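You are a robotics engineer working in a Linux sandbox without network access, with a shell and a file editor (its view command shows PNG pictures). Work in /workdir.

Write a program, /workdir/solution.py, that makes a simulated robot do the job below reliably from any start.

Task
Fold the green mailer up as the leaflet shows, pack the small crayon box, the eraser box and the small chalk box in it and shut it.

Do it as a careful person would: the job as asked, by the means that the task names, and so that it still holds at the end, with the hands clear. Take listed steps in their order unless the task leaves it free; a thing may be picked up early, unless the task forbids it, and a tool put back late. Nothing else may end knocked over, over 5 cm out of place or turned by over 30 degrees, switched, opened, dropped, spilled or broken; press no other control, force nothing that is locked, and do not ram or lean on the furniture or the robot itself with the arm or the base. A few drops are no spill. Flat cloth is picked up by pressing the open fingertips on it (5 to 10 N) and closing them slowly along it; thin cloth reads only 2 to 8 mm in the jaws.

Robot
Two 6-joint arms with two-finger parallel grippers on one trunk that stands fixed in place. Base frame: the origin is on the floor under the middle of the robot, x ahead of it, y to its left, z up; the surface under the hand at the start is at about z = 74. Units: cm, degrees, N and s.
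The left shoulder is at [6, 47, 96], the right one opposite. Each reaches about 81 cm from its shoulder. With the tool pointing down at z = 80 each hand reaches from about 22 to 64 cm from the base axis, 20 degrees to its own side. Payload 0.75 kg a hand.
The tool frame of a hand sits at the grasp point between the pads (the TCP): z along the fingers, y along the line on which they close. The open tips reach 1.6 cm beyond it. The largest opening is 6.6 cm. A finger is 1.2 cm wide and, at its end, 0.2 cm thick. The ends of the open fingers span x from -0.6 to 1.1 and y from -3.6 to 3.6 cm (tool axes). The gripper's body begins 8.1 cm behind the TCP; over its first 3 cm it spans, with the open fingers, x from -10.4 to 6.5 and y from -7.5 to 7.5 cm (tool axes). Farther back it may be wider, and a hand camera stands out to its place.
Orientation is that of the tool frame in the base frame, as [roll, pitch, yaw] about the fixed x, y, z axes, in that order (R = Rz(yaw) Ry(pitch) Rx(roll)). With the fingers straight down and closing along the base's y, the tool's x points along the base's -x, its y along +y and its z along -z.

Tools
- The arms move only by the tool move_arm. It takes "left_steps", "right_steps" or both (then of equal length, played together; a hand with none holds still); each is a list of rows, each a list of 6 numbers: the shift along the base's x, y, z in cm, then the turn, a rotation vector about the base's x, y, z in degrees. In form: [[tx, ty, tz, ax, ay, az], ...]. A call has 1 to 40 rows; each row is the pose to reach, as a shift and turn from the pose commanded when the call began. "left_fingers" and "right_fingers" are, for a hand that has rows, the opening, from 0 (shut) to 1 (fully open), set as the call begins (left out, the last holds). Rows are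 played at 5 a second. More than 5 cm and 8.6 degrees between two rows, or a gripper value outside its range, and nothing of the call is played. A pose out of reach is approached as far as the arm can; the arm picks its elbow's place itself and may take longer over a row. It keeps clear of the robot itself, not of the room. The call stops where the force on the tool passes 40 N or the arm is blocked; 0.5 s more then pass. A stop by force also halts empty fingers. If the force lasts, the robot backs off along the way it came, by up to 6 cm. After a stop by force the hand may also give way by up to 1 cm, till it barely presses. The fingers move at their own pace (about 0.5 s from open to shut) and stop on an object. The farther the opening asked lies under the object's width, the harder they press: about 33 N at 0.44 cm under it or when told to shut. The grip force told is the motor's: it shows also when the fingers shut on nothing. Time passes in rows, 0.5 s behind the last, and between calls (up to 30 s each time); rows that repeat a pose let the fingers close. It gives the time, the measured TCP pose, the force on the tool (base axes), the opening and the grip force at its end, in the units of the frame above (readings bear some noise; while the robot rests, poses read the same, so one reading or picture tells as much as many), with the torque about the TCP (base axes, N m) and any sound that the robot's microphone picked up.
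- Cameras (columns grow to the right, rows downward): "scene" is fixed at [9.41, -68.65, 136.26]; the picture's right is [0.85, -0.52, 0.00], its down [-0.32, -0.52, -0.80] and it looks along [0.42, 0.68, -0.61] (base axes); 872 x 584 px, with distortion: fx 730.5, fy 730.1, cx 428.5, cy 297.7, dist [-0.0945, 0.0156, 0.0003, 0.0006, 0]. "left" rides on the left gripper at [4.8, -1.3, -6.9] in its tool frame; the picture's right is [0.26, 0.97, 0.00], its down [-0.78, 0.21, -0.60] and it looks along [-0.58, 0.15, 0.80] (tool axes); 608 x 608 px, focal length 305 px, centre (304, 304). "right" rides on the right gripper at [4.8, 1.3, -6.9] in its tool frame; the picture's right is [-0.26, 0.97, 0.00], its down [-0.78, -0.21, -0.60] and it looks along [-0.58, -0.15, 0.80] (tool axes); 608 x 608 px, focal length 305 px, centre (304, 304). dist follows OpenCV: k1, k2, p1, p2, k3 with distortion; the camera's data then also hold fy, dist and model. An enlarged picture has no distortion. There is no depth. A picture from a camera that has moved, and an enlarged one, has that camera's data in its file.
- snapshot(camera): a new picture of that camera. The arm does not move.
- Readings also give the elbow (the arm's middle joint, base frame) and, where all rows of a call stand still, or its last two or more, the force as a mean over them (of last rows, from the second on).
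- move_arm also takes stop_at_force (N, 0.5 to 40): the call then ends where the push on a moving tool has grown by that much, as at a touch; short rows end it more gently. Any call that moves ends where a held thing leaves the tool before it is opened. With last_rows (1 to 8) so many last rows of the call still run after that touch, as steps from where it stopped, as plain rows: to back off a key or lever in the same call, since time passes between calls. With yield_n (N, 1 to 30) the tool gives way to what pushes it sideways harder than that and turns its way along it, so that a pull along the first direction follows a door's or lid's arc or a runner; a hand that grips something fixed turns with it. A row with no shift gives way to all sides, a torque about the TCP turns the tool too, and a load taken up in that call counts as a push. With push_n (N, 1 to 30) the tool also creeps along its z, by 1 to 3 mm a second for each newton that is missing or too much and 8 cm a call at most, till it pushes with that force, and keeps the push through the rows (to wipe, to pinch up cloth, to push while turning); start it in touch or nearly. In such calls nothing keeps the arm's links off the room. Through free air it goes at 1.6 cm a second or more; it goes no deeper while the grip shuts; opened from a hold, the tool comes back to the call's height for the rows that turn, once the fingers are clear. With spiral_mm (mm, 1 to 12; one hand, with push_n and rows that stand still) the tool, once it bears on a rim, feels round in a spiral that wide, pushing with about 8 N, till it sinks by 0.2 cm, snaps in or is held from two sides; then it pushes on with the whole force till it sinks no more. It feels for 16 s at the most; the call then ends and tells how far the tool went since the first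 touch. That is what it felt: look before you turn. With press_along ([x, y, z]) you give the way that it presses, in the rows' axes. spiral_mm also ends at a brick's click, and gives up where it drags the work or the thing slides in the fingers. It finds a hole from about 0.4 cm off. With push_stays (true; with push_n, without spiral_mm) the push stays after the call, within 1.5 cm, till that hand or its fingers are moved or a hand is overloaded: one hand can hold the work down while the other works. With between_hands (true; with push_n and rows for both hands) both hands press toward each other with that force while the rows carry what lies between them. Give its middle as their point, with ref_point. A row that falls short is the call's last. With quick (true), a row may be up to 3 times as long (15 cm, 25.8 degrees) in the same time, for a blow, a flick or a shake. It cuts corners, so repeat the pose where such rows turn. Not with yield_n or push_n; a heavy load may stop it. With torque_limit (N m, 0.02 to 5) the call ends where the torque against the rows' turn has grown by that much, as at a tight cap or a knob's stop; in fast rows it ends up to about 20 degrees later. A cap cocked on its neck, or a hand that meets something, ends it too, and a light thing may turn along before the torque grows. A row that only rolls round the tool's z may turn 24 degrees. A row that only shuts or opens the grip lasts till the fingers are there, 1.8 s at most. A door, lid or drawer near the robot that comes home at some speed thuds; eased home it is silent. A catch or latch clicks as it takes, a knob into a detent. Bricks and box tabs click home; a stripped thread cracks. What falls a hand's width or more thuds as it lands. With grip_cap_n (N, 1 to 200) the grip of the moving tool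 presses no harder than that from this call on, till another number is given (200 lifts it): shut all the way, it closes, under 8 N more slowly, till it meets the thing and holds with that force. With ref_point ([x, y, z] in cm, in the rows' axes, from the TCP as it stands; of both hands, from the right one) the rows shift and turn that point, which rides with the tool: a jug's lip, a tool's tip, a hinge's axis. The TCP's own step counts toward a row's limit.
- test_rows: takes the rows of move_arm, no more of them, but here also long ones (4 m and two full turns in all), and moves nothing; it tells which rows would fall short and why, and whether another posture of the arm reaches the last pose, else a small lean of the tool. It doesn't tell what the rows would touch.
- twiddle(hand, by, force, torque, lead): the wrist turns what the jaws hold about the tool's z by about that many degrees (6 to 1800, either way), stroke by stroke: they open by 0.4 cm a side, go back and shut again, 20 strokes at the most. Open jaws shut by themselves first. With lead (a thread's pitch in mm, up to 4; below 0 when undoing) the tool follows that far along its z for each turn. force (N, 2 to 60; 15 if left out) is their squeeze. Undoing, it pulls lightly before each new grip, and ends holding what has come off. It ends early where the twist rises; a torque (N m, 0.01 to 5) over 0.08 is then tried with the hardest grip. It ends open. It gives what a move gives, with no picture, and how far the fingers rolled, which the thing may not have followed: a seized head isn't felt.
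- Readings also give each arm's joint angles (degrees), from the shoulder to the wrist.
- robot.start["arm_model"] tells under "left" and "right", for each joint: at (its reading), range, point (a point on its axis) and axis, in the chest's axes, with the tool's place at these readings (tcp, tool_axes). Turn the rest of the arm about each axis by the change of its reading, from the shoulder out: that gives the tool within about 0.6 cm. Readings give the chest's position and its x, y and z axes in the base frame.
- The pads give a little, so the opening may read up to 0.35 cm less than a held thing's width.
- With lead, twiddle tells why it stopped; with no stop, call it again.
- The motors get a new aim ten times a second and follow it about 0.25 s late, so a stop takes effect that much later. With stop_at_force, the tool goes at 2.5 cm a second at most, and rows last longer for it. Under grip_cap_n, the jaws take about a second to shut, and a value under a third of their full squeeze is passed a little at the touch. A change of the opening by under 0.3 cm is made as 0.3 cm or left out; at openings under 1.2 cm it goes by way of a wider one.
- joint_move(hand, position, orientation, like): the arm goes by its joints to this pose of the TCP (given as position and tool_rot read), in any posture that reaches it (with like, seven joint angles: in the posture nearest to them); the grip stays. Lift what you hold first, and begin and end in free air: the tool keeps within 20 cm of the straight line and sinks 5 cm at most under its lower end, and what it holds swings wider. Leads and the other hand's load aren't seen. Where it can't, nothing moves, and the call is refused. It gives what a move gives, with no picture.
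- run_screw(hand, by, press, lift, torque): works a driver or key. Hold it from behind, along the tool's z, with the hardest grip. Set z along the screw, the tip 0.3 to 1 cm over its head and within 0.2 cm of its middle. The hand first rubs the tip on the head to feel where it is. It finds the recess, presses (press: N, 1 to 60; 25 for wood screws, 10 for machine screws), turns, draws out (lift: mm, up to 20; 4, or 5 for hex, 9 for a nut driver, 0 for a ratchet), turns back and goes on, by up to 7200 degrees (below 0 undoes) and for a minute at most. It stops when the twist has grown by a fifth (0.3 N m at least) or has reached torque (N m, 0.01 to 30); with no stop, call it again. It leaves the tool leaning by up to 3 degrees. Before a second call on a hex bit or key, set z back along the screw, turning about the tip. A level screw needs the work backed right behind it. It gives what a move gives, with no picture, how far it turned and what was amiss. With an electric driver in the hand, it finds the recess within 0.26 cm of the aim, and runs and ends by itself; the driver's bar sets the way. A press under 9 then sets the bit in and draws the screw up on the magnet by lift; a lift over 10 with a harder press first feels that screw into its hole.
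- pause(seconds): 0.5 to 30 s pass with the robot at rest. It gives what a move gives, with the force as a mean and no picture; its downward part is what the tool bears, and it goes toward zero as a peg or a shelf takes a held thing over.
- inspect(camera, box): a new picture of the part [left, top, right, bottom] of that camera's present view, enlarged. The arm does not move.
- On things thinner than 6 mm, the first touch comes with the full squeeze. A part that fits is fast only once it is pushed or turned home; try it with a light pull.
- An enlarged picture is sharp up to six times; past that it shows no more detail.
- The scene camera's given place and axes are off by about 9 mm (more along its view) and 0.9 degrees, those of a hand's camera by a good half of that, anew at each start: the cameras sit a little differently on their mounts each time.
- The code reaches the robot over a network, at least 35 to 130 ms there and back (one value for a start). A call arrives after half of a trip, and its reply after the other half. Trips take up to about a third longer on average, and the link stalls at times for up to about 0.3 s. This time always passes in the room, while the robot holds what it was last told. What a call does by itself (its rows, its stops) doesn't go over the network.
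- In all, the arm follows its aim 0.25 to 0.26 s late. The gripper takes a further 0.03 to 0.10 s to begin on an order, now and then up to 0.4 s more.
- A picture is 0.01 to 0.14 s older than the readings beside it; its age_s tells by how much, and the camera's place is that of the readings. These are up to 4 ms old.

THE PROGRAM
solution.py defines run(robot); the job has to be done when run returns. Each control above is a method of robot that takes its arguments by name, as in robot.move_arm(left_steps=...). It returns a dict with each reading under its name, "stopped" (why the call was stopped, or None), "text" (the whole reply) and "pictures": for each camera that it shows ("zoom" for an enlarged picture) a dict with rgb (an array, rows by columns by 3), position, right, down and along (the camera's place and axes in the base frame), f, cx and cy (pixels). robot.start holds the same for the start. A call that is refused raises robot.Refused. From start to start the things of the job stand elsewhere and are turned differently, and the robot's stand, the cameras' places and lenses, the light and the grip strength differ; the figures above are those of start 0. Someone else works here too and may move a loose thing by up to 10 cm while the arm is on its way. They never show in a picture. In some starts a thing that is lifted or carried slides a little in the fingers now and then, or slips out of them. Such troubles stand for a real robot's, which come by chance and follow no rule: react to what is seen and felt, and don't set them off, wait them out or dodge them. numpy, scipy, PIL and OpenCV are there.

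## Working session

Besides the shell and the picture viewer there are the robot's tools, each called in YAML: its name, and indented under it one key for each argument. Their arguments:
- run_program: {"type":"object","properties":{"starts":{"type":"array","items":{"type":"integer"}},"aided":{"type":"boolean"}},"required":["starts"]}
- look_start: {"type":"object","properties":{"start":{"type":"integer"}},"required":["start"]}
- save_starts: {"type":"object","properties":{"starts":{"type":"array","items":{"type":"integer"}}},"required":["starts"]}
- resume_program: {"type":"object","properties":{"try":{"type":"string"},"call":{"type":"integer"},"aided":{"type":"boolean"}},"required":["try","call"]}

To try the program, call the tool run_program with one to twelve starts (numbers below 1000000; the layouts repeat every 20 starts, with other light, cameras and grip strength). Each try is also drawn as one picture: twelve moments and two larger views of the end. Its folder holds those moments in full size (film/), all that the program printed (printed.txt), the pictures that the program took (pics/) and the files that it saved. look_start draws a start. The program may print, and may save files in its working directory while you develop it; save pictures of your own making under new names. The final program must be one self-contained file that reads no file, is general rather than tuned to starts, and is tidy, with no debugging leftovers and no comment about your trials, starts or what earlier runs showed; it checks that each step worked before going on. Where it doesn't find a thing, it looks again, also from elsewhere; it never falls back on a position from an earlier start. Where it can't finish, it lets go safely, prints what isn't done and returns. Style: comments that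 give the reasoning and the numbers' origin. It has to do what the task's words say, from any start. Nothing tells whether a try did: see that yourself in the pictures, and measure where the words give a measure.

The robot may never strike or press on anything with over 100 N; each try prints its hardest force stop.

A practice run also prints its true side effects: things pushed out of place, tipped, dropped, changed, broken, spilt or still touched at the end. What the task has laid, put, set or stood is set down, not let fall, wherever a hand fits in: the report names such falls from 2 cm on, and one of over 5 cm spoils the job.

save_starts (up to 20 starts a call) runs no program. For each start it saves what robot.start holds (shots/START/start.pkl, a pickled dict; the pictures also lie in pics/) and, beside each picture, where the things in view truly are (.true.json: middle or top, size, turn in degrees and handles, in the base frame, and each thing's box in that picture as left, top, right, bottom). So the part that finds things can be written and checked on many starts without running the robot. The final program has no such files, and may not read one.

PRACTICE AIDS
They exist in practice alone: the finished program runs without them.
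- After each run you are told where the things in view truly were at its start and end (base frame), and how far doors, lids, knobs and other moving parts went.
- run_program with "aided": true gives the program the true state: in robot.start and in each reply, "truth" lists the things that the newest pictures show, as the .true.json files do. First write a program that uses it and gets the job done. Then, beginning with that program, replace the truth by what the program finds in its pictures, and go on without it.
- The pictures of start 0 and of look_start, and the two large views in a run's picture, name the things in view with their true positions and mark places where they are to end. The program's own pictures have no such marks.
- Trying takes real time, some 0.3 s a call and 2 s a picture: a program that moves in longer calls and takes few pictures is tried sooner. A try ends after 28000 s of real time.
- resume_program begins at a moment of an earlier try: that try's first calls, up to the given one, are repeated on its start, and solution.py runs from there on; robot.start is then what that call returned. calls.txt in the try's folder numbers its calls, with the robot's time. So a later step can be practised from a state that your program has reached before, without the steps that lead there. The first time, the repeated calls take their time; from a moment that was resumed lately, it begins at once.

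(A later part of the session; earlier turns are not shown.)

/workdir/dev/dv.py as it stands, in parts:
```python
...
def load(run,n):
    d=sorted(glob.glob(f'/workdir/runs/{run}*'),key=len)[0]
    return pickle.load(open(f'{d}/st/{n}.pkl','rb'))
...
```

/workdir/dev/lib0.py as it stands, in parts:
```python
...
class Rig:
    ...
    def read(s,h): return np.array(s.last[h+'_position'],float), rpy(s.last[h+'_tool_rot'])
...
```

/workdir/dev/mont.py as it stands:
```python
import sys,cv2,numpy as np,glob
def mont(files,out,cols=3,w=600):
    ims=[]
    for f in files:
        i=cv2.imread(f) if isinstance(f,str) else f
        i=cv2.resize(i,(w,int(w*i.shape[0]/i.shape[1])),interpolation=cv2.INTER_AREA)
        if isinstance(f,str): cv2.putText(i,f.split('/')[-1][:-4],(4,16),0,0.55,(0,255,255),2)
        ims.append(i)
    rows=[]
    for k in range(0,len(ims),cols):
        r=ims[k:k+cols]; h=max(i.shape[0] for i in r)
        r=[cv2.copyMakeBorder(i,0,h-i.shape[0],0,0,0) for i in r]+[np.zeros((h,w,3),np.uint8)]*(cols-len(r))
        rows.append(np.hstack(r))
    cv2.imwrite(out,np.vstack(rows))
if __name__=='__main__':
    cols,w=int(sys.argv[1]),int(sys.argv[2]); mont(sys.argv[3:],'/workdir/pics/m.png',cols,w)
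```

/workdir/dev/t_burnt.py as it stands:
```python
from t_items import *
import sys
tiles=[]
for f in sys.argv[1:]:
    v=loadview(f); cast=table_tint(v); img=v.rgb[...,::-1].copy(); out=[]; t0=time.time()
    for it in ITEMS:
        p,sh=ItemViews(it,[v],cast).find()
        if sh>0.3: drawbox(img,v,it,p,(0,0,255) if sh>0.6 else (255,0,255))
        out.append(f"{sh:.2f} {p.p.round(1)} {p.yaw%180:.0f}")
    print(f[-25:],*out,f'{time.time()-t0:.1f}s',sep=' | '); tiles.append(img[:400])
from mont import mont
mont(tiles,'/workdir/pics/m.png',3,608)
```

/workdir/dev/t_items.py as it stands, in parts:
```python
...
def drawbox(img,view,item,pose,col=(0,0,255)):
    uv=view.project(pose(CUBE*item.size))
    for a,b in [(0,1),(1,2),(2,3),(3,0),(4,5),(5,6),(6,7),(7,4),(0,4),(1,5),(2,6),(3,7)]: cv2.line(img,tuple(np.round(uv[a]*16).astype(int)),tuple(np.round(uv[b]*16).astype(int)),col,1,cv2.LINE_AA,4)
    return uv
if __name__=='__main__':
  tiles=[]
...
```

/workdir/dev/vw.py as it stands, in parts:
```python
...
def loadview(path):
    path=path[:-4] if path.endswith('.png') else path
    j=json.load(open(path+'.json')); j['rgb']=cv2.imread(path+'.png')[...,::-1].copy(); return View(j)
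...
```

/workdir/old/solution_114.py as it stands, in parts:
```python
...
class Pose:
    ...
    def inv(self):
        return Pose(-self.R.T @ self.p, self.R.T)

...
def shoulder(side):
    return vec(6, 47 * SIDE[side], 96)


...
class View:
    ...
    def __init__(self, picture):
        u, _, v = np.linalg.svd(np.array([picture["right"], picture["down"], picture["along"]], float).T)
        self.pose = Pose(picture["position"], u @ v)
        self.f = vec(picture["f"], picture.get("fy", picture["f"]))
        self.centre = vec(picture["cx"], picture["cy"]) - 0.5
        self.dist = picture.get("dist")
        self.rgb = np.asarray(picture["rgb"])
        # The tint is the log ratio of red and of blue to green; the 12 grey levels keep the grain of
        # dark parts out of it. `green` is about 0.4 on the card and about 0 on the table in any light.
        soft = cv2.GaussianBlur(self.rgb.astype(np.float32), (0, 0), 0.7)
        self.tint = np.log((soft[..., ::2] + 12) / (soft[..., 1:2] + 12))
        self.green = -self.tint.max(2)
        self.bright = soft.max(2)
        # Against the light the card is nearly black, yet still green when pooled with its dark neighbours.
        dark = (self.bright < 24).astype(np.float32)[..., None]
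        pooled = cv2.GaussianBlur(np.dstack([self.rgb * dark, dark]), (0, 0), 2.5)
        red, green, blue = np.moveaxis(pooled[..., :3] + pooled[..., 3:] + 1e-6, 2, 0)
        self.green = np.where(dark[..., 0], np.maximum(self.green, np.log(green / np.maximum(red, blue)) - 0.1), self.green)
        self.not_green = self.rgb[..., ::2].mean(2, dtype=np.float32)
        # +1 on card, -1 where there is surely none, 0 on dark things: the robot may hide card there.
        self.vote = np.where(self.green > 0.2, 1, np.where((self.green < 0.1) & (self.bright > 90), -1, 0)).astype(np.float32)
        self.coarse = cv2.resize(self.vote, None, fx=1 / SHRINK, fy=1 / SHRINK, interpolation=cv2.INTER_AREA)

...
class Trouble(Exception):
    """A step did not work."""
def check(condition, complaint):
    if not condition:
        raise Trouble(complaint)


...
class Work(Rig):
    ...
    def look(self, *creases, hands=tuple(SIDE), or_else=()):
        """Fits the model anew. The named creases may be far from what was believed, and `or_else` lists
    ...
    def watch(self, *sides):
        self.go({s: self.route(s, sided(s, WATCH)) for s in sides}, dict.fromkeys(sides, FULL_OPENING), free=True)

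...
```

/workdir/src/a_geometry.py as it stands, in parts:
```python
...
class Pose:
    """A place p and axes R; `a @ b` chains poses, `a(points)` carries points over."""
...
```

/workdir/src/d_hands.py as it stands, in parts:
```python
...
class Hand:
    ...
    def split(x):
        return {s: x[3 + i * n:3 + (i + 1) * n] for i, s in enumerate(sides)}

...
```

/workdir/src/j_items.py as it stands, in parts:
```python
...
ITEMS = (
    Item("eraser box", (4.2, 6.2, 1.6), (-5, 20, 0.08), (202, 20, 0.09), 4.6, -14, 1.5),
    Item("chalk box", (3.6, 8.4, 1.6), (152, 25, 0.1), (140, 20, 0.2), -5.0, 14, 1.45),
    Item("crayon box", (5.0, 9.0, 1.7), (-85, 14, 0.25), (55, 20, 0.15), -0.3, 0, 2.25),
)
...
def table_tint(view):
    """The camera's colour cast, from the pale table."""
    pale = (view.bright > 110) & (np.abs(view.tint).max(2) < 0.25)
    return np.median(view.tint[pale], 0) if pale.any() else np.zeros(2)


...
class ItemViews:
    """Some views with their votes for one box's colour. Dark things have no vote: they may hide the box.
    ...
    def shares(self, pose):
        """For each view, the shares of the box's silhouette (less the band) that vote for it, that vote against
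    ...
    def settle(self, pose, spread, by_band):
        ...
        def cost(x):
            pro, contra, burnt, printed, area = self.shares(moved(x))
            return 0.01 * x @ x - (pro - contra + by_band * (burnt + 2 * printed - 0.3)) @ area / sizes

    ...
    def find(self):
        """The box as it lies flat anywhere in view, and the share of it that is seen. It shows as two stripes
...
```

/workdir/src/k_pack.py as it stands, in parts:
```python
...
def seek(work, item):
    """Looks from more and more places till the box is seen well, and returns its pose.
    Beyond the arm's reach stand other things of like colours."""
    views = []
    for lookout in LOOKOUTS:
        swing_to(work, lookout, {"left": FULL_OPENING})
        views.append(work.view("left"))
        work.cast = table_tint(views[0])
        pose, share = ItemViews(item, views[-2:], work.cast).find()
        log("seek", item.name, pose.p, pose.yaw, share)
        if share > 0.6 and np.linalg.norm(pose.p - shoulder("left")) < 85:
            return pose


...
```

```bash
cd /workdir; dev/lg 170 116 317 | awk '/STEP 1 /{f=1} /STEP 3/{f=0} f' | head -50; sed -n 60,221p src/h_walls.py; dev/lg 170 116 307 | awk '/STEP 7 /{f=1} f' | grep -E "seek|pick |in hand|TROUBLE|gaps|inside"
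```

```text
[37] STEP 1 fold the front wall up
[41] LOOK drag:61 3 655 0.98 moved [0 0] 0 off [-0.46 -0.19] -0.5 {}
[43] drag:67 l e[0.3 0.1 1] F[-4 -3 12] w0.0 | r e[-0.1 0.2 0.3] F[6 -6 16] w0.0 
[44] drag:68 l e[-0.3 1.8 1.1] F[-7 0 8] w0.0 | r e[-0.4 0.4 0.3] F[-1 -3 7] w0.0 mailer(35.5,-19.3,74.1,-75,0)
[45] drag:73 l e[0 1.5 1.1] F[5 5 3] w0.0 | r e[-0.3 0.5 0.3] F[-2 3 3] w0.0 mailer(34.6,-19.6,74.1,-72,0)
[49] LOOK drag:76 3 516 0.91 moved [-0.1 1.4] -7 off [-0.51 -0.23] -0.5 {}
[54] LOOK raise_front:145 3 767 0.99 moved [0 0] 0 off [-0.54 -0.25] -0.6 {'front': (0, 0)}
[56] pinch_up:102 r e[0.1 0.1 0.2] F[2 -3 17] w6.61 
[57] pinch_up:104 r e[0 0.1 0.3] F[2 -10 20] w5.86 
[58] pinch_up:110 r e[-0.1 0.3 0.3] F[2 -6 10] w5.68 front=14 mailer(35.0,-19.3,74.1,-72,0)
[59] pinch_up:110 r e[-0.1 0.2 0.4] F[2 -7 14] w5.51 front=27
[60] pinch_up:110 r e[-0.1 0.1 0.5] F[1 -7 13] w5.48 front=40
[62] pinch_up:116 r e[-0.1 0.1 0.4] F[-1 0 7] w5.48 front=19
[63] pinch_up:119 r e[0.1 -0.2 -0.1] F[1 1 -3] w3.33 
[64] pinch_up:120 r e[0.1 -0.2 -0.1] F[-1 1 -2] w4.12 
[65] pinch_up:121 r e[0 -0.1 -0.1] F[0 -1 -3] w4.12 
[69] LOOK pinch_up:124 3 723 0.98 [708, 708] moved [-0.1 0.8] 0 off [-0.58 -0.17] -0.3 {'front': (17, 18)}
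[73] LOOK drag:61 3 546 0.97 moved [0 0.1] 0 off [-0.53 -0.16] -0.3 {}
[75] drag:67 l e[0.3 0.3 1] F[-5 1 11] w0.0 | r e[0 0.3 0.3] F[0 -5 10] w0.0 mailer(35.6,-19.5,74.1,-71,0)
[76] drag:68 l e[0.5 -0.1 1.1] F[-2 -1 1] w0.0 | r e[0 0.6 0.3] F[-1 5 2] w0.0 mailer(34.9,-20.0,74.2,-69,0)
[77] drag:73 l e[0.7 -0.3 1.1] F[8 0 1] w0.0 | r e[0.1 0.6 0.4] F[2 4 1] w0.0 
[81] LOOK drag:76 3 482 0.89 moved [0.2 1.3] -6 off [-0.57 -0.17] -0.5 {}
[86] LOOK raise_front:145 3 728 0.98 moved [0 0] 0 off [-0.59 -0.21] -0.6 {'front': (17, 18)}
[88] pinch_up:102 r e[0 0 0.2] F[3 -4 15] w6.53 
[89] pinch_up:104 r e[-0.1 0.1 0.4] F[1 -8 16] w5.71 
[90] pinch_up:110 r e[-0.1 0.2 0.4] F[0 -5 11] w5.34 front=33
[91] pinch_up:110 r e[-0.1 0 0.5] F[1 -6 13] w5.25 front=48
[92] pinch_up:110 r e[-0.1 0 0.6] F[1 -7 15] w5.22 front=63
[94] pinch_up:116 r e[-0.2 0 0.5] F[1 0 8] w5.22 front=38
[95] STOPPED stopped in row 2 (right hand): the held thing left the tool; the commanded pose is now the measured one
[96] pinch_up:119 r e[-0.1 -0.1 0.1] F[0 -3 8] w4.26 front=42
[97] pinch_up:120 r e[0 0 0] F[0 -2 3] w5.08 front=34
[98] pinch_up:121 r e[0.1 0 -0.2] F[0 0 -2] w5.05 mailer(35.3,-19.7,74.2,-70,0)
[102] LOOK pinch_up:124 3 672 0.98 [661, 661] moved [-0.1 0.8] 0 off [-0.57 -0.14] -0.2 {'front': (34, 34)}
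[106] LOOK drag:61 3 521 0.96 moved [0 -0.1] 0 off [-0.63 -0.17] -0.2 {}
[108] drag:67 l e[0.3 0 1.1] F[-7 -1 12] w0.0 | r e[0 0.3 0.3] F[2 -6 11] w0.0 
[109] drag:68 l e[0.5 0.9 1.1] F[5 3 1] w0.0 | r e[0.2 0.4 0.4] F[0 4 1] w0.0 mailer(34.2,-20.4,74.1,-67,0)
[110] drag:73 l e[0.6 1 1.1] F[5 2 3] w0.0 | r e[0.3 0.4 0.4] F[2 4 2] w0.0 mailer(33.6,-20.3,74.1,-66,0)
[114] LOOK drag:76 3 476 0.90 moved [0.1 0.3] -1 off [-0.5 -0.17] -0.1 {}
[119] LOOK raise_front:145 3 628 0.98 moved [0 0] 0 off [-0.49 -0.15] 0.0 {'front': (33, 34)}
[121] pinch_up:102 r e[-0.1 0.1 0.2] F[1 -1 11] w6.5 
[122] pinch_up:104 r e[-0.2 0.5 0.4] F[0 -4 11] w4.32 front=42 mailer(34.2,-19.9,74.1,-66,0)
[123] pinch_up:110 r e[-0.1 0.7 0.3] F[-1 -1 7] w3.33 front=67
[124] pinch_up:110 r e[-0.1 0.5 0.3] F[-1 -2 7] w2.41 front=93
[125] pinch_up:110 r e[-0.1 0.3 0] F[0 -3 3] w0.29 front=129 mailer(33.6,-20.2,74.3,-66,2)
[127] pinch_up:116 r e[-0.2 0 0.5] F[0 -2 13] w0.23 front=93 mailer(33.8,-20.1,74.2,-66,0)
[128] pinch_up:119 r e[-0.1 -0.2 -0.1] F[1 0 -4] w0.23 
[129] pinch_up:120 r e[-0.2 -0.1 -0.1] F[-1 2 -3] w2.44 front=77
[130] pinch_up:121 r e[-0.2 0 -0.1] F[0 -1 -3] w2.44 
[134] LOOK pinch_up:124 3 723 0.98 [679, 679] moved [-0.1 0.4] 0 off [-0.42 -0.1] 0.1 {'front': (77, 75)}
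              dict.fromkeys(SIDE, 0), free=True)
    moved = work.look()
    goal, paths = plan_drag(work)
    if moved > 4 or paths.keys() != first.keys():
        return
    work.move({s: p[0].shifted(0, 0, 0.8) for s, p in paths.items()}, free=True)
    paths = {s: [p.shifted(0, 0, -hands[s].depth(9)) for p in path] for s, path in paths.items()}
    work.move({s: p[0] for s, p in paths.items()}, step=1)
    work.move({s: p[1:] for s, p in paths.items()}, step=1.5)
    # The soft arms stay behind. That is made up for, but for the part with which they only pull at each other.
    lag = {s: np.clip(hands[s].aim.p - hands[s].tip.p, -1.5, 1.5) * (1, 1, 0) for s in SIDE}
    line = unit(hands["left"].tip.p - hands["right"].tip.p) * (len(paths) - 1)
    strain = line * (line @ (lag["left"] - lag["right"])) / 2
    work.move({s: hands[s].aim.shifted(lag[s] - SIDE[s] * strain) for s in paths}, step=1)
    work.box = goal
    work.move({s: [hands[s].tip.shifted(0, 0, z) for z in (0, 1, 8)] for s in paths}, step=1.5, free=True)
    work.look()


def lies_ready(box):
    """The rail's corner, at (4.2, -16), has to pass the platform by more than the 1 cm that the robot itself keeps."""
    return near(box, FLAT, 2, 8) and box((4.2, -16, 0))[0] > 18.7


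def lay_ready(work):
    for _ in range(9):
        if lies_ready(work.box):
            return
        drag(work)
    raise Trouble("the flat mailer did not follow the fingers")


def pinch_up(work, name, pinch, opening, guess, leans):
    """Raises a panel that lies flat or nearly so. One fingertip presses down just inside of its crease,
    the other shuts lightly on its free edge, and the hand leans about the first fingertip."""
    hand, angle = work.hands["right"], work.angles[name]

    def go(lean, width, fingers=None, **options):
        work.go({"right": pinch(lean, width).shifted(0, 0, -depth)}, fingers, **options)

    work.go({"right": pinch(leans[0], opening).shifted(0, 0, 0.7)}, {"right": opening}, free=True)
    depth = hand.depth(14) + 0.15
    go(leans[0], opening, step=1)
    depth += np.clip(hand.depth(16) + work.lag("right", 2)[2], -0.4, 0.4)
    go(leans[0], guess, {"right": 0}, rest=5, grip_cap_n=10)
    # While the panel is still low, jaws that shut by a quarter have lost its edge. Later they shut as it tips over.
    least, lean = 0.75 * guess * (angle < 22), leans[0]
    for further in leans[1:]:
        if hand.opening >= least:
            lean = further
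            go(lean, hand.opening, step=2)
    held = hand.opening >= least
    stands = held and hand.opening < 2
    if held:
        work.call("pause", seconds=5)
    lean = 5 if stands else lean / 2
    go(lean, hand.opening)
    # The press is eased first, or the opening fingers would shove the blank.
    eased = pinch(lean, hand.opening).shifted(0, 0, 0.2)
    work.go({"right": eased}, step=1)
    work.go({"right": eased}, {"right": hand.opening + (2.2 if stands else 0.8)}, rest=2, grip_cap_n=200)
    work.go({"right": eased.shifted(0, 0, 1.5)}, step=1)
    work.go({"right": pinch(5, opening).shifted(0, 0, 8)}, {"right": opening}, step=2, free=True)
    work.angles[name] = 70 if stands else angle + (20 if held else 5)
    work.look(name, or_else=[{name: angle}])


def front_pinch(lean, opening):
    return finger_at((7, -4.85, CARD / 2), rx(2.5 - lean) @ CAM_RIGHT, opening, (0, 1, 0))


def front_fork(angle, radius=3.6):
    """Astride the front wall. The hand never leans toward the robot, or its rail would meet the platform."""
    return Pose(folded({"front": angle})["front"]((7, -5.15 - radius, 0)), rx(90 - max(angle, 90)) @ CAM_RIGHT)


def raise_front(work):
    for _ in range(8):
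        angle = work.angles["front"]
        if angle > 50:
            break
        lay_ready(work)
        if work.tip("left").p[0] > -19 or work.tip("left").p[2] > 16:
            work.watch("left")
        if not near(work.at("right"), front_pinch(5, 6.6).shifted(0, 0, 8), 4, 20):
            work.approach("right", front_pinch(5, 6.6).shifted(0, 0, 8), 6.6, "front")
        pinch_up(work, "front", front_pinch, 6.6, 6.1 - angle / 20, (0, 14, 27, 40) if angle < 9 else (5, 20, 35, 50))
    check(work.angles["front"] > 40, "the front wall does not come up")
    for _ in range(3):
        if work.angles["front"] > 80:
            return work.watch("right")
        angle = work.angles["front"]
        if not near(work.at("right"), front_fork(angle).shifted(0, 0, 5), 4, 20):
            work.approach("right", front_fork(angle).shifted(0, 0, 5), 4.5, "front")
        work.go({"right": [front_fork(angle).shifted(0, 0, z) for z in (4, 0)]}, {"right": 4.5}, step=2, free=True)
        work.shut_on_card("right", front_fork(max(angle, 85)))
        # At 147 degrees the ears' lower edges meet the side walls, and the rail nearly meets the blank.
        work.go({"right": [front_fork(a) for a in (105, 125, 147)]}, rest=SETTING_ROWS)
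        work.go({"right": [front_fork(a) for a in (125, 105, 92)]})
        work.open_and_leave("right", 3.0, 5)
        work.angles["front"] = 87
        work.look("front")
    check(work.angles["front"] > 80, "the front wall does not stay up")


def ear_pinch(lean, opening):
    return finger_at((8.5, 7.6, CARD / 2), ry(2.5 - lean) @ CAM_FRONT, opening, (-1, 0, 0))


def ear_fork(back, ear, camera_below):
    """Grip on the right back ear. No single grip lets the wrist roll all the way, so there are two."""
    slant, x, radius, roll = (25, 11.2, 2.8, 1) if camera_below else (47, 11.3, 3.0, -1)
    R = attitude((-cos(slant), -sin(slant), 0), (roll * sin(slant), -roll * cos(slant), 0))
    return folded({"back": back, "earBR": ear})["earBR"] @ Pose((x, 5.15 + radius, 0), R)


def approach_ear(work, goal, opening, *creases):
    """The right wrist can only follow the ear while the mailer lies within 6 degrees of TURNED."""
    if not near(work.box, TURNED, 2.5, 6):
        work.hold("right", "front", TURNED)
        work.let_go()
    work.approach("right", goal, opening, *creases)


def raise_back(work):
    """The back wall has no free edge, so it is raised by its right ear."""
    if work.angles["back"] < 40:
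        for _ in range(6):
            if work.angles["earBR"] > 17 and near(work.box, TURNED, 3, 9):
                break
            approach_ear(work, ear_pinch(5, 5.8).shifted(0, 0, 8), 5.8, "earBR")
            if work.angles["earBR"] <= 17:
                pinch_up(work, "earBR", ear_pinch, 5.8, 5.3, (0, 16, 24, 32, 48))
        check(work.angles["earBR"] > 17, "the back ear does not come up")
        back = max(work.angles["back"], 0)
        # The fingers come at 55 degrees to keep the rail off the table; the lower one passes under the ear's edge.
        pose = ear_fork(back, 55 - back / 2, True)
        under = pose.shifted(-0.8 * folded({"back": back, "earBR": 55 - back / 2})["earBR"].R[:, 2])
        beyond = under.shifted(1.3, 0, 0.1)
        work.go({"right": work.swing("right", work.at("right"), backed(beyond, 6))}, {"right": 3.6}, free=True)
        work.go({"right": [beyond, under]}, step=1.5, free=True)
        work.shut_on_card("right", pose)
        path = [ear_fork(a, e, True) for a, e in ((15, 45), (30, 35), (50, 20), (70, 5), (90, 0), (105, -10)) if a > back]
        work.go({"right": path}, rest=SETTING_ROWS)
        work.go({"right": [ear_fork(a, 0, True) for a in (85, 68)]})
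        work.open_and_leave("right", 3.0, 6)
        work.angles.update(back=57, earBR=0)
    for _ in range(3):
        if work.angles["back"] > 72:
            return
        approach_ear(work, backed(ear_fork(max(work.angles["back"], 50), 0, False), 6), 3.5, "back", "earBR")
        check(work.angles["back"] > 40, "the back wall does not come up")
        pose = ear_fork(max(work.angles["back"], 50), work.angles["earBR"], False)
        work.go({"right": pose}, step=2, free=True)
        work.shut_on_card("right", pose)
        work.go({"right": [ear_fork(a, e, False) for a, e in ((90, 0), (120, -10), (142, -22))]}, rest=SETTING_ROWS)
        work.go({"right": [ear_fork(a, e, False) for a, e in ((120, -10), (100, 0), (88, 0))]})
        work.open_and_leave("right", 3.0, 6)
        work.angles.update(back=82, earBR=-4)
        work.watch("right")
        work.look("back")
    check(work.angles["back"] > 72, "the back wall does not stay up")
[322] seek eraser box [35.73 24.78 74.41] 110.38 0.93
[324] pick 3.50 [-0.11 0.09 -0.09] -0.28 0.97 off [0.48 -0.38 -0.08] 0.1
[324] gaps 3.80 3.60
[326] pick 0 [-0.01 0.04 -0.1] -0.56 0.85 off [0.51 -0.36 -0.18] -0.5
[328] pick 0 [0.01 0.01 -0.01] 0.40 1.00 off [0.52 -0.37 -0.19] -0.1
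[333] in hand [-0.01 0.02 0.01] [0.47 0.34 0.34] 0.95
[343] inside [('eraser box', 976, array([2.5, 7])), ('chalk box', 0, 0), ('crayon box', 0, 0)]
[348] seek chalk box [38.02 17.31 74.41] 109.73 0.99
[350] pick 3.50 [-0.01 -0.75 0.06] 0.44 0.93 off [-0.4 -0.63 0.07] 0.2
[350] gaps 5.00 5.00
[352] pick 0 [0.08 0.8 -0.08] -0.34 0.94 off [0.38 -0.43 -0.01] -0.2
[353] TROUBLE the chalk box is not where it was
[373] seek chalk box [38.15 17.47 74.29] 109.30 0.74
[375] pick 3.50 [0.14 0.04 -0.05] 0.26 0.98 off [0.53 -0.35 -0.15] -0.4
[375] gaps 5.00 5.00
[377] pick 0 [0.03 -0.05 -0.09] 0.15 1.01 off [0.5 -0.39 -0.24] -0.3
[379] pick 0 [-0.03 -0.03 0.01] 0.37 1.00 off [0.47 -0.38 -0.23] 0.1
[384] in hand [-0.01 -0.03 0.05] [-0.13 -0.09 0.16] 1.00
[394] inside [('eraser box', 873, array([2.5, 6.9])), ('chalk box', 2236, array([-6.8, -3.1])), ('crayon box', 0, 0)]
[399] seek crayon box [33.4 33.16 74.23] 110.11 0.89
[401] pick 3.50 [-0.03 0.01 0] -0.48 0.98 off [0.6 -0.31 -0.17] -0.4
[401] gaps 5.00 5.00
[403] pick 0 [0 -0.02 -0.06] 0.21 0.97 off [0.58 -0.32 -0.23] -0.2
[405] pick 0 [-0.04 0 -0.06] 0.08 0.97 off [0.56 -0.28 -0.29] -0.1
[410] in hand [-0.01 0.04 0.17] [0.71 -0.28 0.36] 0.99
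[420] inside [('eraser box', 930, array([2.6, 7])), ('chalk box', 2136, array([-6.7, -3.2])), ('crayon box', 1871, array([-2.8, 2.2]))]
```

```bash
cd /workdir; ls runs/115_start317/pics | grep png | sed 's/.png//' | tr '\n' ' ' | cut -c1-470; echo; python3 - <<'E'
import cv2,numpy as np,sys
sys.path.insert(0,'/workdir/dev')
from mont import mont
P='/workdir/runs/115_start317/pics/'; Q='/workdir/runs/116_start317/pics/'
import glob
def crop(f):
    i=cv2.imread(f)
    i=i[130:430,200:500] if 'right' in f else i[90:390,330:630]
    i=cv2.resize(i,(450,450),interpolation=cv2.INTER_CUBIC); cv2.putText(i,f[-30:-4],(4,16),0,0.55,(0,255,255),2); return i
qs=sorted(glob.glob(Q+'*_right.png')); qs=[q for q in qs if 262<int(q.split('/')[-1][:3])<300]; print(qs)
q=qs[0]; n=int(qs[1].split('/')[-1][:3])
mont([crop(f) for f in (P+'283_right.png',P+'304_right.png',P+'282_scene.png',P+'303_scene.png',qs[1],qs[2],Q+f'{n-1}_scene.png',Q+f"{int(qs[2].split('/')[-1][:3])-1}_scene.png")],'/workdir/pics/m.png',4,450)
E
```

```text
000_left 000_right 000_scene 002_scene 004_right 007_right 009_right 012_right 014_right 017_right 019_right 022_right 026_left 028_left 031_left 033_left 036_left 038_left 041_left 043_left 046_scene 049_scene 050_left 051_right 058_scene 059_left 060_right 062_scene 063_left 064_right 071_scene 072_left 073_right 077_scene 078_left 079_right 096_scene 097_left 098_right 100_scene 101_left 102_right 109_scene 110_left 111_right 114_scene 115_left 116_right 132_scen

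['/workdir/runs/116_start317/pics/271_right.png', '/workdir/runs/116_start317/pics/272_right.png', '/workdir/runs/116_start317/pics/280_right.png', '/workdir/runs/116_start317/pics/287_right.png', '/workdir/runs/116_start317/pics/296_right.png', '/workdir/runs/116_start317/pics/299_right.png'][ WARN:0@0.078] global loadsave.cpp:275 findDecoder imread_('/workdir/runs/116_start317/pics/271_scene.png'): can't open/read file: check file path/integrity
Traceback (most recent call last):
  File "<stdin>", line 12, in <module>
  File "<stdin>", line 8, in crop
TypeError: 'NoneType' object is not subscriptable
```

View /workdir/pics/m.png

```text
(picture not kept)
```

```bash
cd /workdir; python3 - <<'E'
import cv2,numpy as np,sys
sys.path.insert(0,'/workdir/dev')
from mont import mont
P='/workdir/runs/115_start317/pics/'; Q='/workdir/runs/116_start317/pics/'
def crop(f):
    i=cv2.imread(f)
    i=i[130:430,200:500] if 'right' in f else i[90:390,330:630]
    i=cv2.resize(i,(400,400),interpolation=cv2.INTER_CUBIC); cv2.putText(i,f[-30:-4],(4,16),0,0.55,(0,255,255),2); return i
mont([crop(f) for f in (P+'096_scene.png',P+'132_scene.png',P+'149_scene.png',P+'154_scene.png',P+'283_right.png',P+'304_right.png',Q+'272_right.png',Q+'280_right.png')],'/workdir/pics/m.png',4,400)
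E
sed -n 112,152p runs/115_start317/calls.txt | tr '\n' ';'; echo; grep -h "LOOK pinch_up" runs/10[49]_*/log.txt runs/116*/log.txt | grep -o "'front': ([0-9]*, [0-9]*)" | awk -F'[(,)]' '$3>50' | tr '\n' ' '; echo; grep -h "front wall turns" -o /dev/null; dev/lg 170 116 317 | awk '/\[134\]/{f=1} /STEP 3/{f=0} f' | head -12
```

```text
112 169.2 s snapshot;113 169.3 s snapshot;114 169.4 s snapshot;115 172.1 s move_arm;116 173.2 s move_arm;117 175.2 s move_arm;118 177.3 s move_arm;119 179.2 s move_arm;120 181.7 s move_arm;121 187.3 s pause;122 190.0 s move_arm;123 191.0 s move_arm;124 192.4 s move_arm;125 193.5 s move_arm;126 195.3 s move_arm;127 195.3 s snapshot;128 195.5 s snapshot;129 195.6 s snapshot;130 199.1 s move_arm;131 204.2 s move_arm;132 204.3 s snapshot;133 204.5 s snapshot;134 204.6 s snapshot;135 207.0 s move_arm;136 208.2 s move_arm;137 209.9 s move_arm;138 212.1 s move_arm;139 213.7 s move_arm;140 215.3 s move_arm;141 217.2 s move_arm;142 222.8 s pause;143 224.9 s move_arm;144 227.3 s move_arm;145 228.4 s move_arm;146 229.8 s move_arm;147 230.9 s move_arm;148 233.1 s move_arm;149 233.2 s snapshot;150 233.3 s snapshot;151 233.4 s snapshot;152 237.3 s move_arm;
'front': (78, 77) 'front': (79, 77) 'front': (76, 76) 'front': (78, 77) 'front': (79, 77) 'front': (79, 77) 'front': (79, 77) 'front': (79, 77) 'front': (77, 76) 'front': (77, 76) 'front': (78, 76) 'front': (78, 77) 'front': (79, 77) 'front': (78, 76) 'front': (78, 77) 'front': (76, 76) 'front': (76, 74) 'front': (76, 75) 'front': (78, 77) 'front': (79, 78) 'front': (78, 77) 'front': (78, 77) 'front': (79, 76) 'front': (79, 77) 'front': (77, 76) 'front': (77, 75) 
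[134] LOOK pinch_up:124 3 723 0.98 [679, 679] moved [-0.1 0.4] 0 off [-0.42 -0.1] 0.1 {'front': (77, 75)}
[136] shut_on_card:113 r e[-0.1 0.2 0.1] F[0 -4 1] w0.23 front=88
[137] raise_front:157 r e[-0.1 0.3 0.3] F[0 -4 6] w0.26 front=143 earFL=-14 earFR=-14 mailer(34.5,-19.8,74.2,-66,0)
[138] raise_front:158 r e[0 0.1 0.1] F[0 3 0] w0.23 front=91 earFL=-1 earFR=-1
[139] open_and_leave:108 r e[0 0 0] F[0 0 -2] w3.02 front=84
[143] LOOK raise_front:161 3 684 0.99 moved [0.1 0.1] -1 off [-0.7 -0.3] -0.6 {'front': (87, 84)}
[144] STEP 2 fold the back wall up
[148] LOOK approach_ear:181 3 631 0.98 moved [0 0.2] 0 off [-0.49 -0.25] -0.4 {'earBR': (0, 0)}
[150] pinch_up:102 r e[0.1 0.2 0.7] F[2 -6 10] w5.8 
[151] pinch_up:104 r e[0 0.4 0.9] F[2 -6 12] w5.08 
[152] pinch_up:110 r e[0.2 0.6 0.8] F[3 -5 10] w4.47 earBR=16
[153] pinch_up:110 r e[0.6 0.6 1] F[3 -6 12] w4.47 earBR=25
```

View /workdir/pics/m.png

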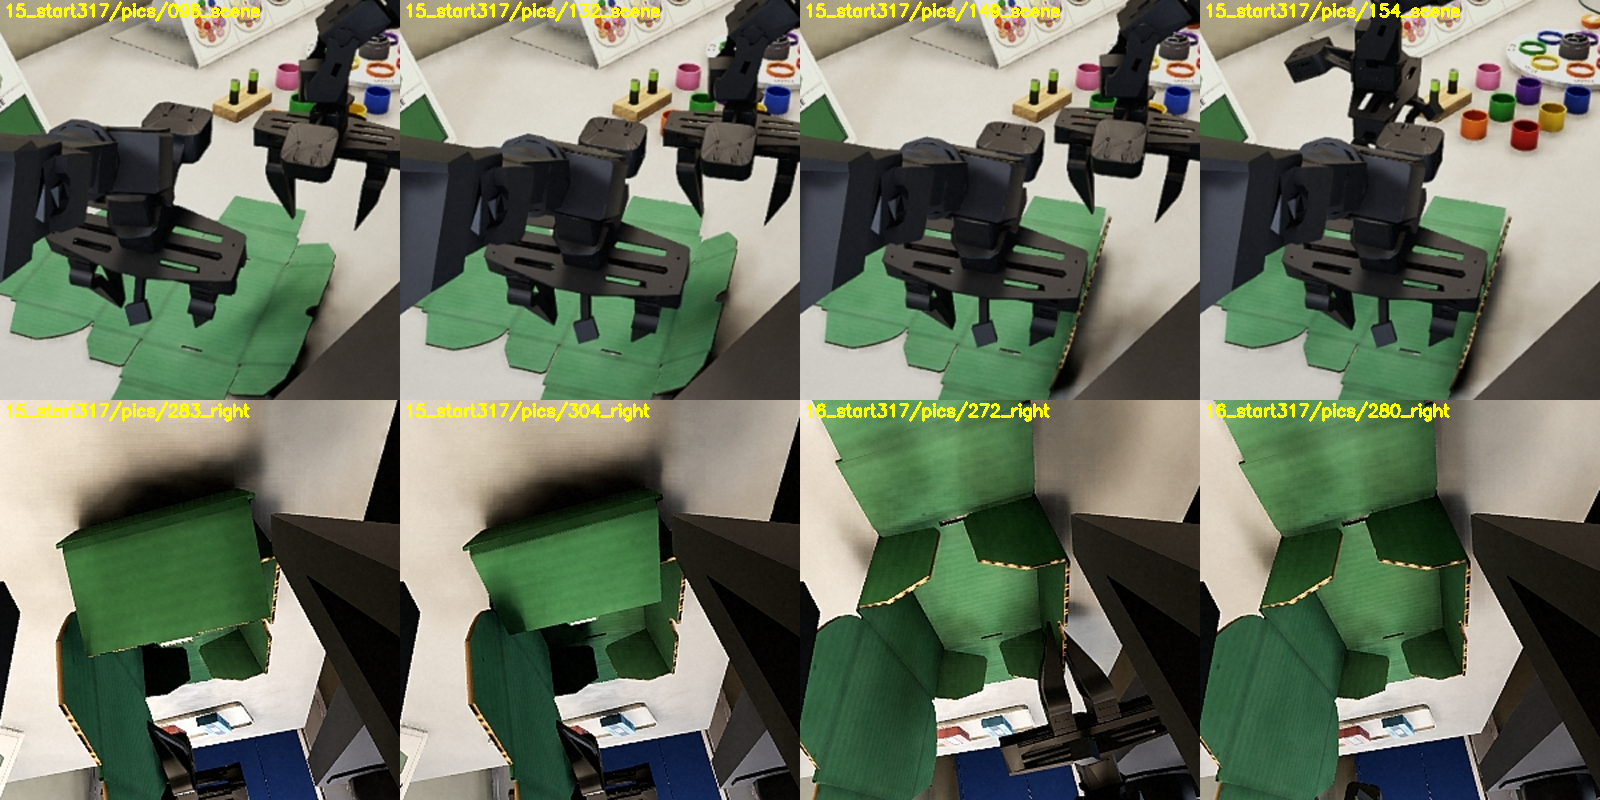

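```bash
cd /workdir; python3 - <<'E'
p='src/h_walls.py'; s=open(p).read()
old='''    for _ in range(3):
        if work.angles["front"] > 80:
            return work.watch("right")
        angle = work.angles["front"]
'''
new='''    # The pinch alone leaves the wall leaning out by 13 degrees, too much for the side walls to close over
    # its ears. So it is folded further at least once, however upright it may look.
    for _ in range(3):
        angle = work.angles["front"]
'''
assert old in s; s=s.replace(old,new)
old='''        work.look("front")
    check(work.angles["front"] > 80, "the front wall does not stay up")
'''
new='''        work.look("front")
        if work.angles["front"] > 80:
            return work.watch("right")
    raise Trouble("the front wall does not stay up")
'''
assert old in s; s=s.replace(old,new); open(p,'w').write(s)
p='src/k_pack.py'; s=open(p).read()
old='''    """Looks from more and more places till the box is seen well, and returns its pose.
'''
new='''    """Looks from more and more places till the box is seen well outside of the mailer, and returns its pose.
'''
assert old in s; s=s.replace(old,new)
old='''        if share > 0.6 and np.linalg.norm(pose.p - shoulder("left")) < 85:
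'''
new='''        outside = np.any(np.abs(work.box.inv()(pose.p)[:2]) > (9, 5.5))
        if share > 0.6 and outside and np.linalg.norm(pose.p - shoulder("left")) < 85:
'''
assert old in s; s=s.replace(old,new); open(p,'w').write(s)
p='src/j_items.py'; s=open(p).read()
s=s.replace("(burnt + 2 * printed - 0.3)","(burnt + 2 * printed)")
open(p,'w').write(s)
E
cat > dev/t_reg.py <<'E'
from t_items import *
import sys, importlib.util, multiprocessing as mp
sp=importlib.util.spec_from_file_location('old','/workdir/old/solution_114.py'); old=importlib.util.module_from_spec(sp); sp.loader.exec_module(old)
def one(f):
    v=loadview(f); cast=table_tint(v); out=[]
    for it,oi in zip(ITEMS,old.ITEMS):
        p,sh=ItemViews(it,[v],cast).find(); q,so=old.ItemViews(oi,[v],cast).find()
        if (sh>0.6)!=(so>0.6) or sh>0.6 and np.linalg.norm(p.p-q.p)>0.1: out.append(f"{f[14:]} {it.name} new {sh:.2f} {p.p.round(1)} old {so:.2f} {q.p.round(1)}")
    return out
if __name__=='__main__':
    fs=[]
    for f in sorted(glob.glob('/workdir/runs/11[45]_*/pics/*_left.json')):
        if int(os.path.basename(f)[:3])<300 or '307' in f[:28] and int(os.path.basename(f)[:3])>403: continue
        j=json.load(open(f))
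        if j['position'][2]>99.5 and j['position'][1]>8 and abs(j['right'][0]+0.22)<0.2 and j['right'][1]>0.8: fs.append(f[:-5])
    print(len(fs))
    cv2.setNumThreads(1)
    with mp.Pool(os.cpu_count()) as P:
        for o in P.map(one,fs):
            for l in o: print(l)
E
nproc; time timeout 150 dev/py /workdir/dev/t_reg.py
```

```text
2
81
114_start315/pics/445_left chalk box new 0.73 [74.2 59.9 74.5] old 0.00 [35.5 21.  74.1]
115_start307/pics/392_left eraser box new 0.94 [36.1 26.8 74.5] old 0.00 [38.  19.  74.1]
115_start307/pics/392_left chalk box new 1.00 [38.  19.1 74.5] old 0.52 [38.1 18.9 74.4]
115_start307/pics/396_left eraser box new 0.94 [34.7 26.8 74.5] old 0.00 [31.  34.5 74.1]
115_start307/pics/396_left chalk box new 0.80 [36.5 19.2 74.5] old 0.49 [36.4 19.8 74.3]
115_start318/pics/402_left eraser box new 0.66 [ 89.6 -28.2  74.5] old 0.00 [26.   9.5 74.1]
real	0m35.051s
user	1m2.029s
sys	0m1.791s
```

```bash
cd /workdir; cat > dev/t_pick.py <<'E'
from t_items import *
from ex import *
tiles=[]
D='/workdir/runs/116_start307/'
ls=sorted(glob.glob(D+'pics/*_left.png')); 
for n,it,tp in ((324,0,(35.8,24.9)),(350,1,(38.2,17.35)),(352,1,(38.2,17.35)),(375,1,(38.2,17.35))):
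    w=load('116_start307',n) ; pose=w.cams[-1][1]
    f=min(ls,key=lambda f: np.linalg.norm(np.array(json.load(open(f[:-4]+'.json'))['position'])-pose.p)+0.01*abs(int(f[-12:-9])-n-20))
    v=loadview(f); v.pose=pose; img=v.rgb[...,::-1].copy(); iv=ItemViews(ITEMS[it],[v],w.cast)
    p0=Pose((*tp,74.4),rz(110))
    for b,c in ((False,(0,0,255)),(True,(0,160,0))):
        p,sh=iv.settle(p0,(1,1,0.15,0,0,8),b); print(n,f[-12:],b,p0.inv()(p.p),round(sh,2),iv.shares(p).ravel()); drawbox(img,v,ITEMS[it],p,c)
    tiles.append(img[:450])
from mont import mont
mont(tiles,'/workdir/pics/m.png',4,480)
E
dev/py /workdir/dev/t_pick.py
```

```text
324 358_left.png False [ 0.03  0.01 -0.08] 0.97 [   0.97    0.04    0.02    0.49 6281.31]
324 358_left.png True [ 0.01  0.04 -0.03] 0.99 [   0.97    0.05    0.03    0.49 6328.46]
350 385_left.png False [-0.07  0.05 -0.04] 0.61 [   0.61    0.4     0.37    0.66 7005.93]
350 385_left.png True [0.01 0.93 0.03] 0.93 [   0.39    0.62    0.54    0.72 8066.57]
352 412_left.png False [ 0.27  1.1  -0.12] 1.0 [    1.       0.01     0.       0.73 14830.2 ]
352 412_left.png True [ 0.28  1.17 -0.05] 0.99 [    0.97     0.03     0.02     0.72 15148.72]
375 410_left.png False [ 0.   -0.04 -0.16] 0.99 [   0.99    0.02    0.02    0.69 7239.25]
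375 410_left.png True [-0.    0.9   0.02] 0.87 [   0.69    0.31    0.18    0.74 8467.56]
```

View /workdir/pics/m.png

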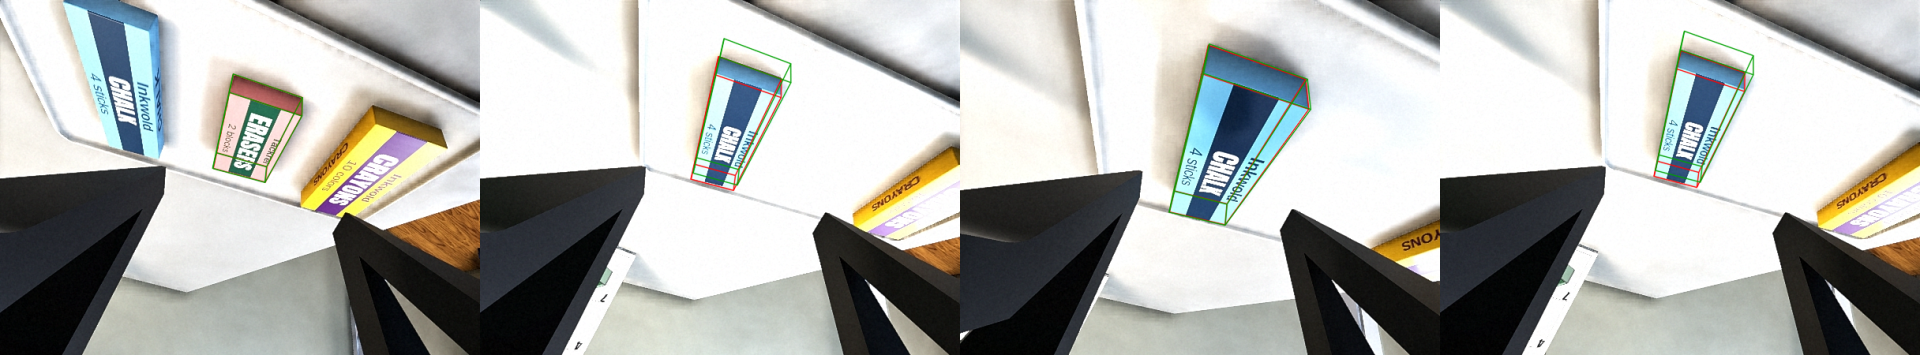

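```bash
cd /workdir; sed -i 's/(burnt + 2 \* printed)/(0.6 * burnt + printed)/' src/j_items.py; dev/py /workdir/dev/t_pick.py | cut -c1-60; P=/workdir/runs/115_start307/pics; dev/py /workdir/dev/t_burnt.py $P/{392,396}_left.png /workdir/runs/114_start315/pics/445_left.png /workdir/runs/115_start318/pics/402_left.png; python3 dev/mont.py 2 608 pics/m.png runs/114_start315/pics/445_left.png >/dev/null; dev/py /workdir/dev/t_burnt.py $P/{392,396}_left.png /workdir/runs/114_start315/pics/445_left.png > /dev/null; python3 - <<'E'
import cv2,numpy as np
a=cv2.imread('/workdir/pics/m.png'); b=cv2.imread('/workdir/runs/114_start315/pics/445_left.png')[400:]
cv2.imwrite('/workdir/pics/m.png',np.vstack([a,np.hstack([0*b,0*b,b])]))
E
```

```text
324 358_left.png False [ 0.03  0.01 -0.08] 0.97 [   0.97    
324 358_left.png True [ 0.02  0.03 -0.05] 0.99 [   0.97    0
350 385_left.png False [-0.07  0.05 -0.04] 0.61 [   0.61    
350 385_left.png True [-0.03  0.05 -0.1 ] 0.98 [   0.61    0
352 412_left.png False [ 0.27  1.1  -0.12] 1.0 [    1.      
352 412_left.png True [ 0.28  1.13 -0.11] 1.0 [    1.       
375 410_left.png False [ 0.   -0.04 -0.16] 0.99 [   0.99    
375 410_left.png True [ 0.    0.02 -0.05] 0.99 [   0.97    0
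tart307/pics/392_left.png | 0.92 [36.1 26.8 74.4] 107 | 1.00 [38.  19.1 74.3] 106 | 0.94 [34.1 35.8 74.5] 108 | 0.8s
tart307/pics/396_left.png | 0.94 [34.7 26.8 74.5] 106 | 0.79 [36.6 19.1 74.4] 108 | 1.00 [32.7 35.2 74.5] 106 | 0.8s
tart315/pics/445_left.png | 0.00 [0. 0. 0.] 0 | 0.73 [74.2 59.9 74.5] 137 | 1.00 [36.2 22.2 74.5] 2 | 0.5s
tart318/pics/402_left.png | 0.71 [ 89.5 -28.   74.5] 124 | 1.03 [25.8  9.6 74.4] 179 | 0.92 [42.7  8.5 74.5] 0 | 0.7s
```

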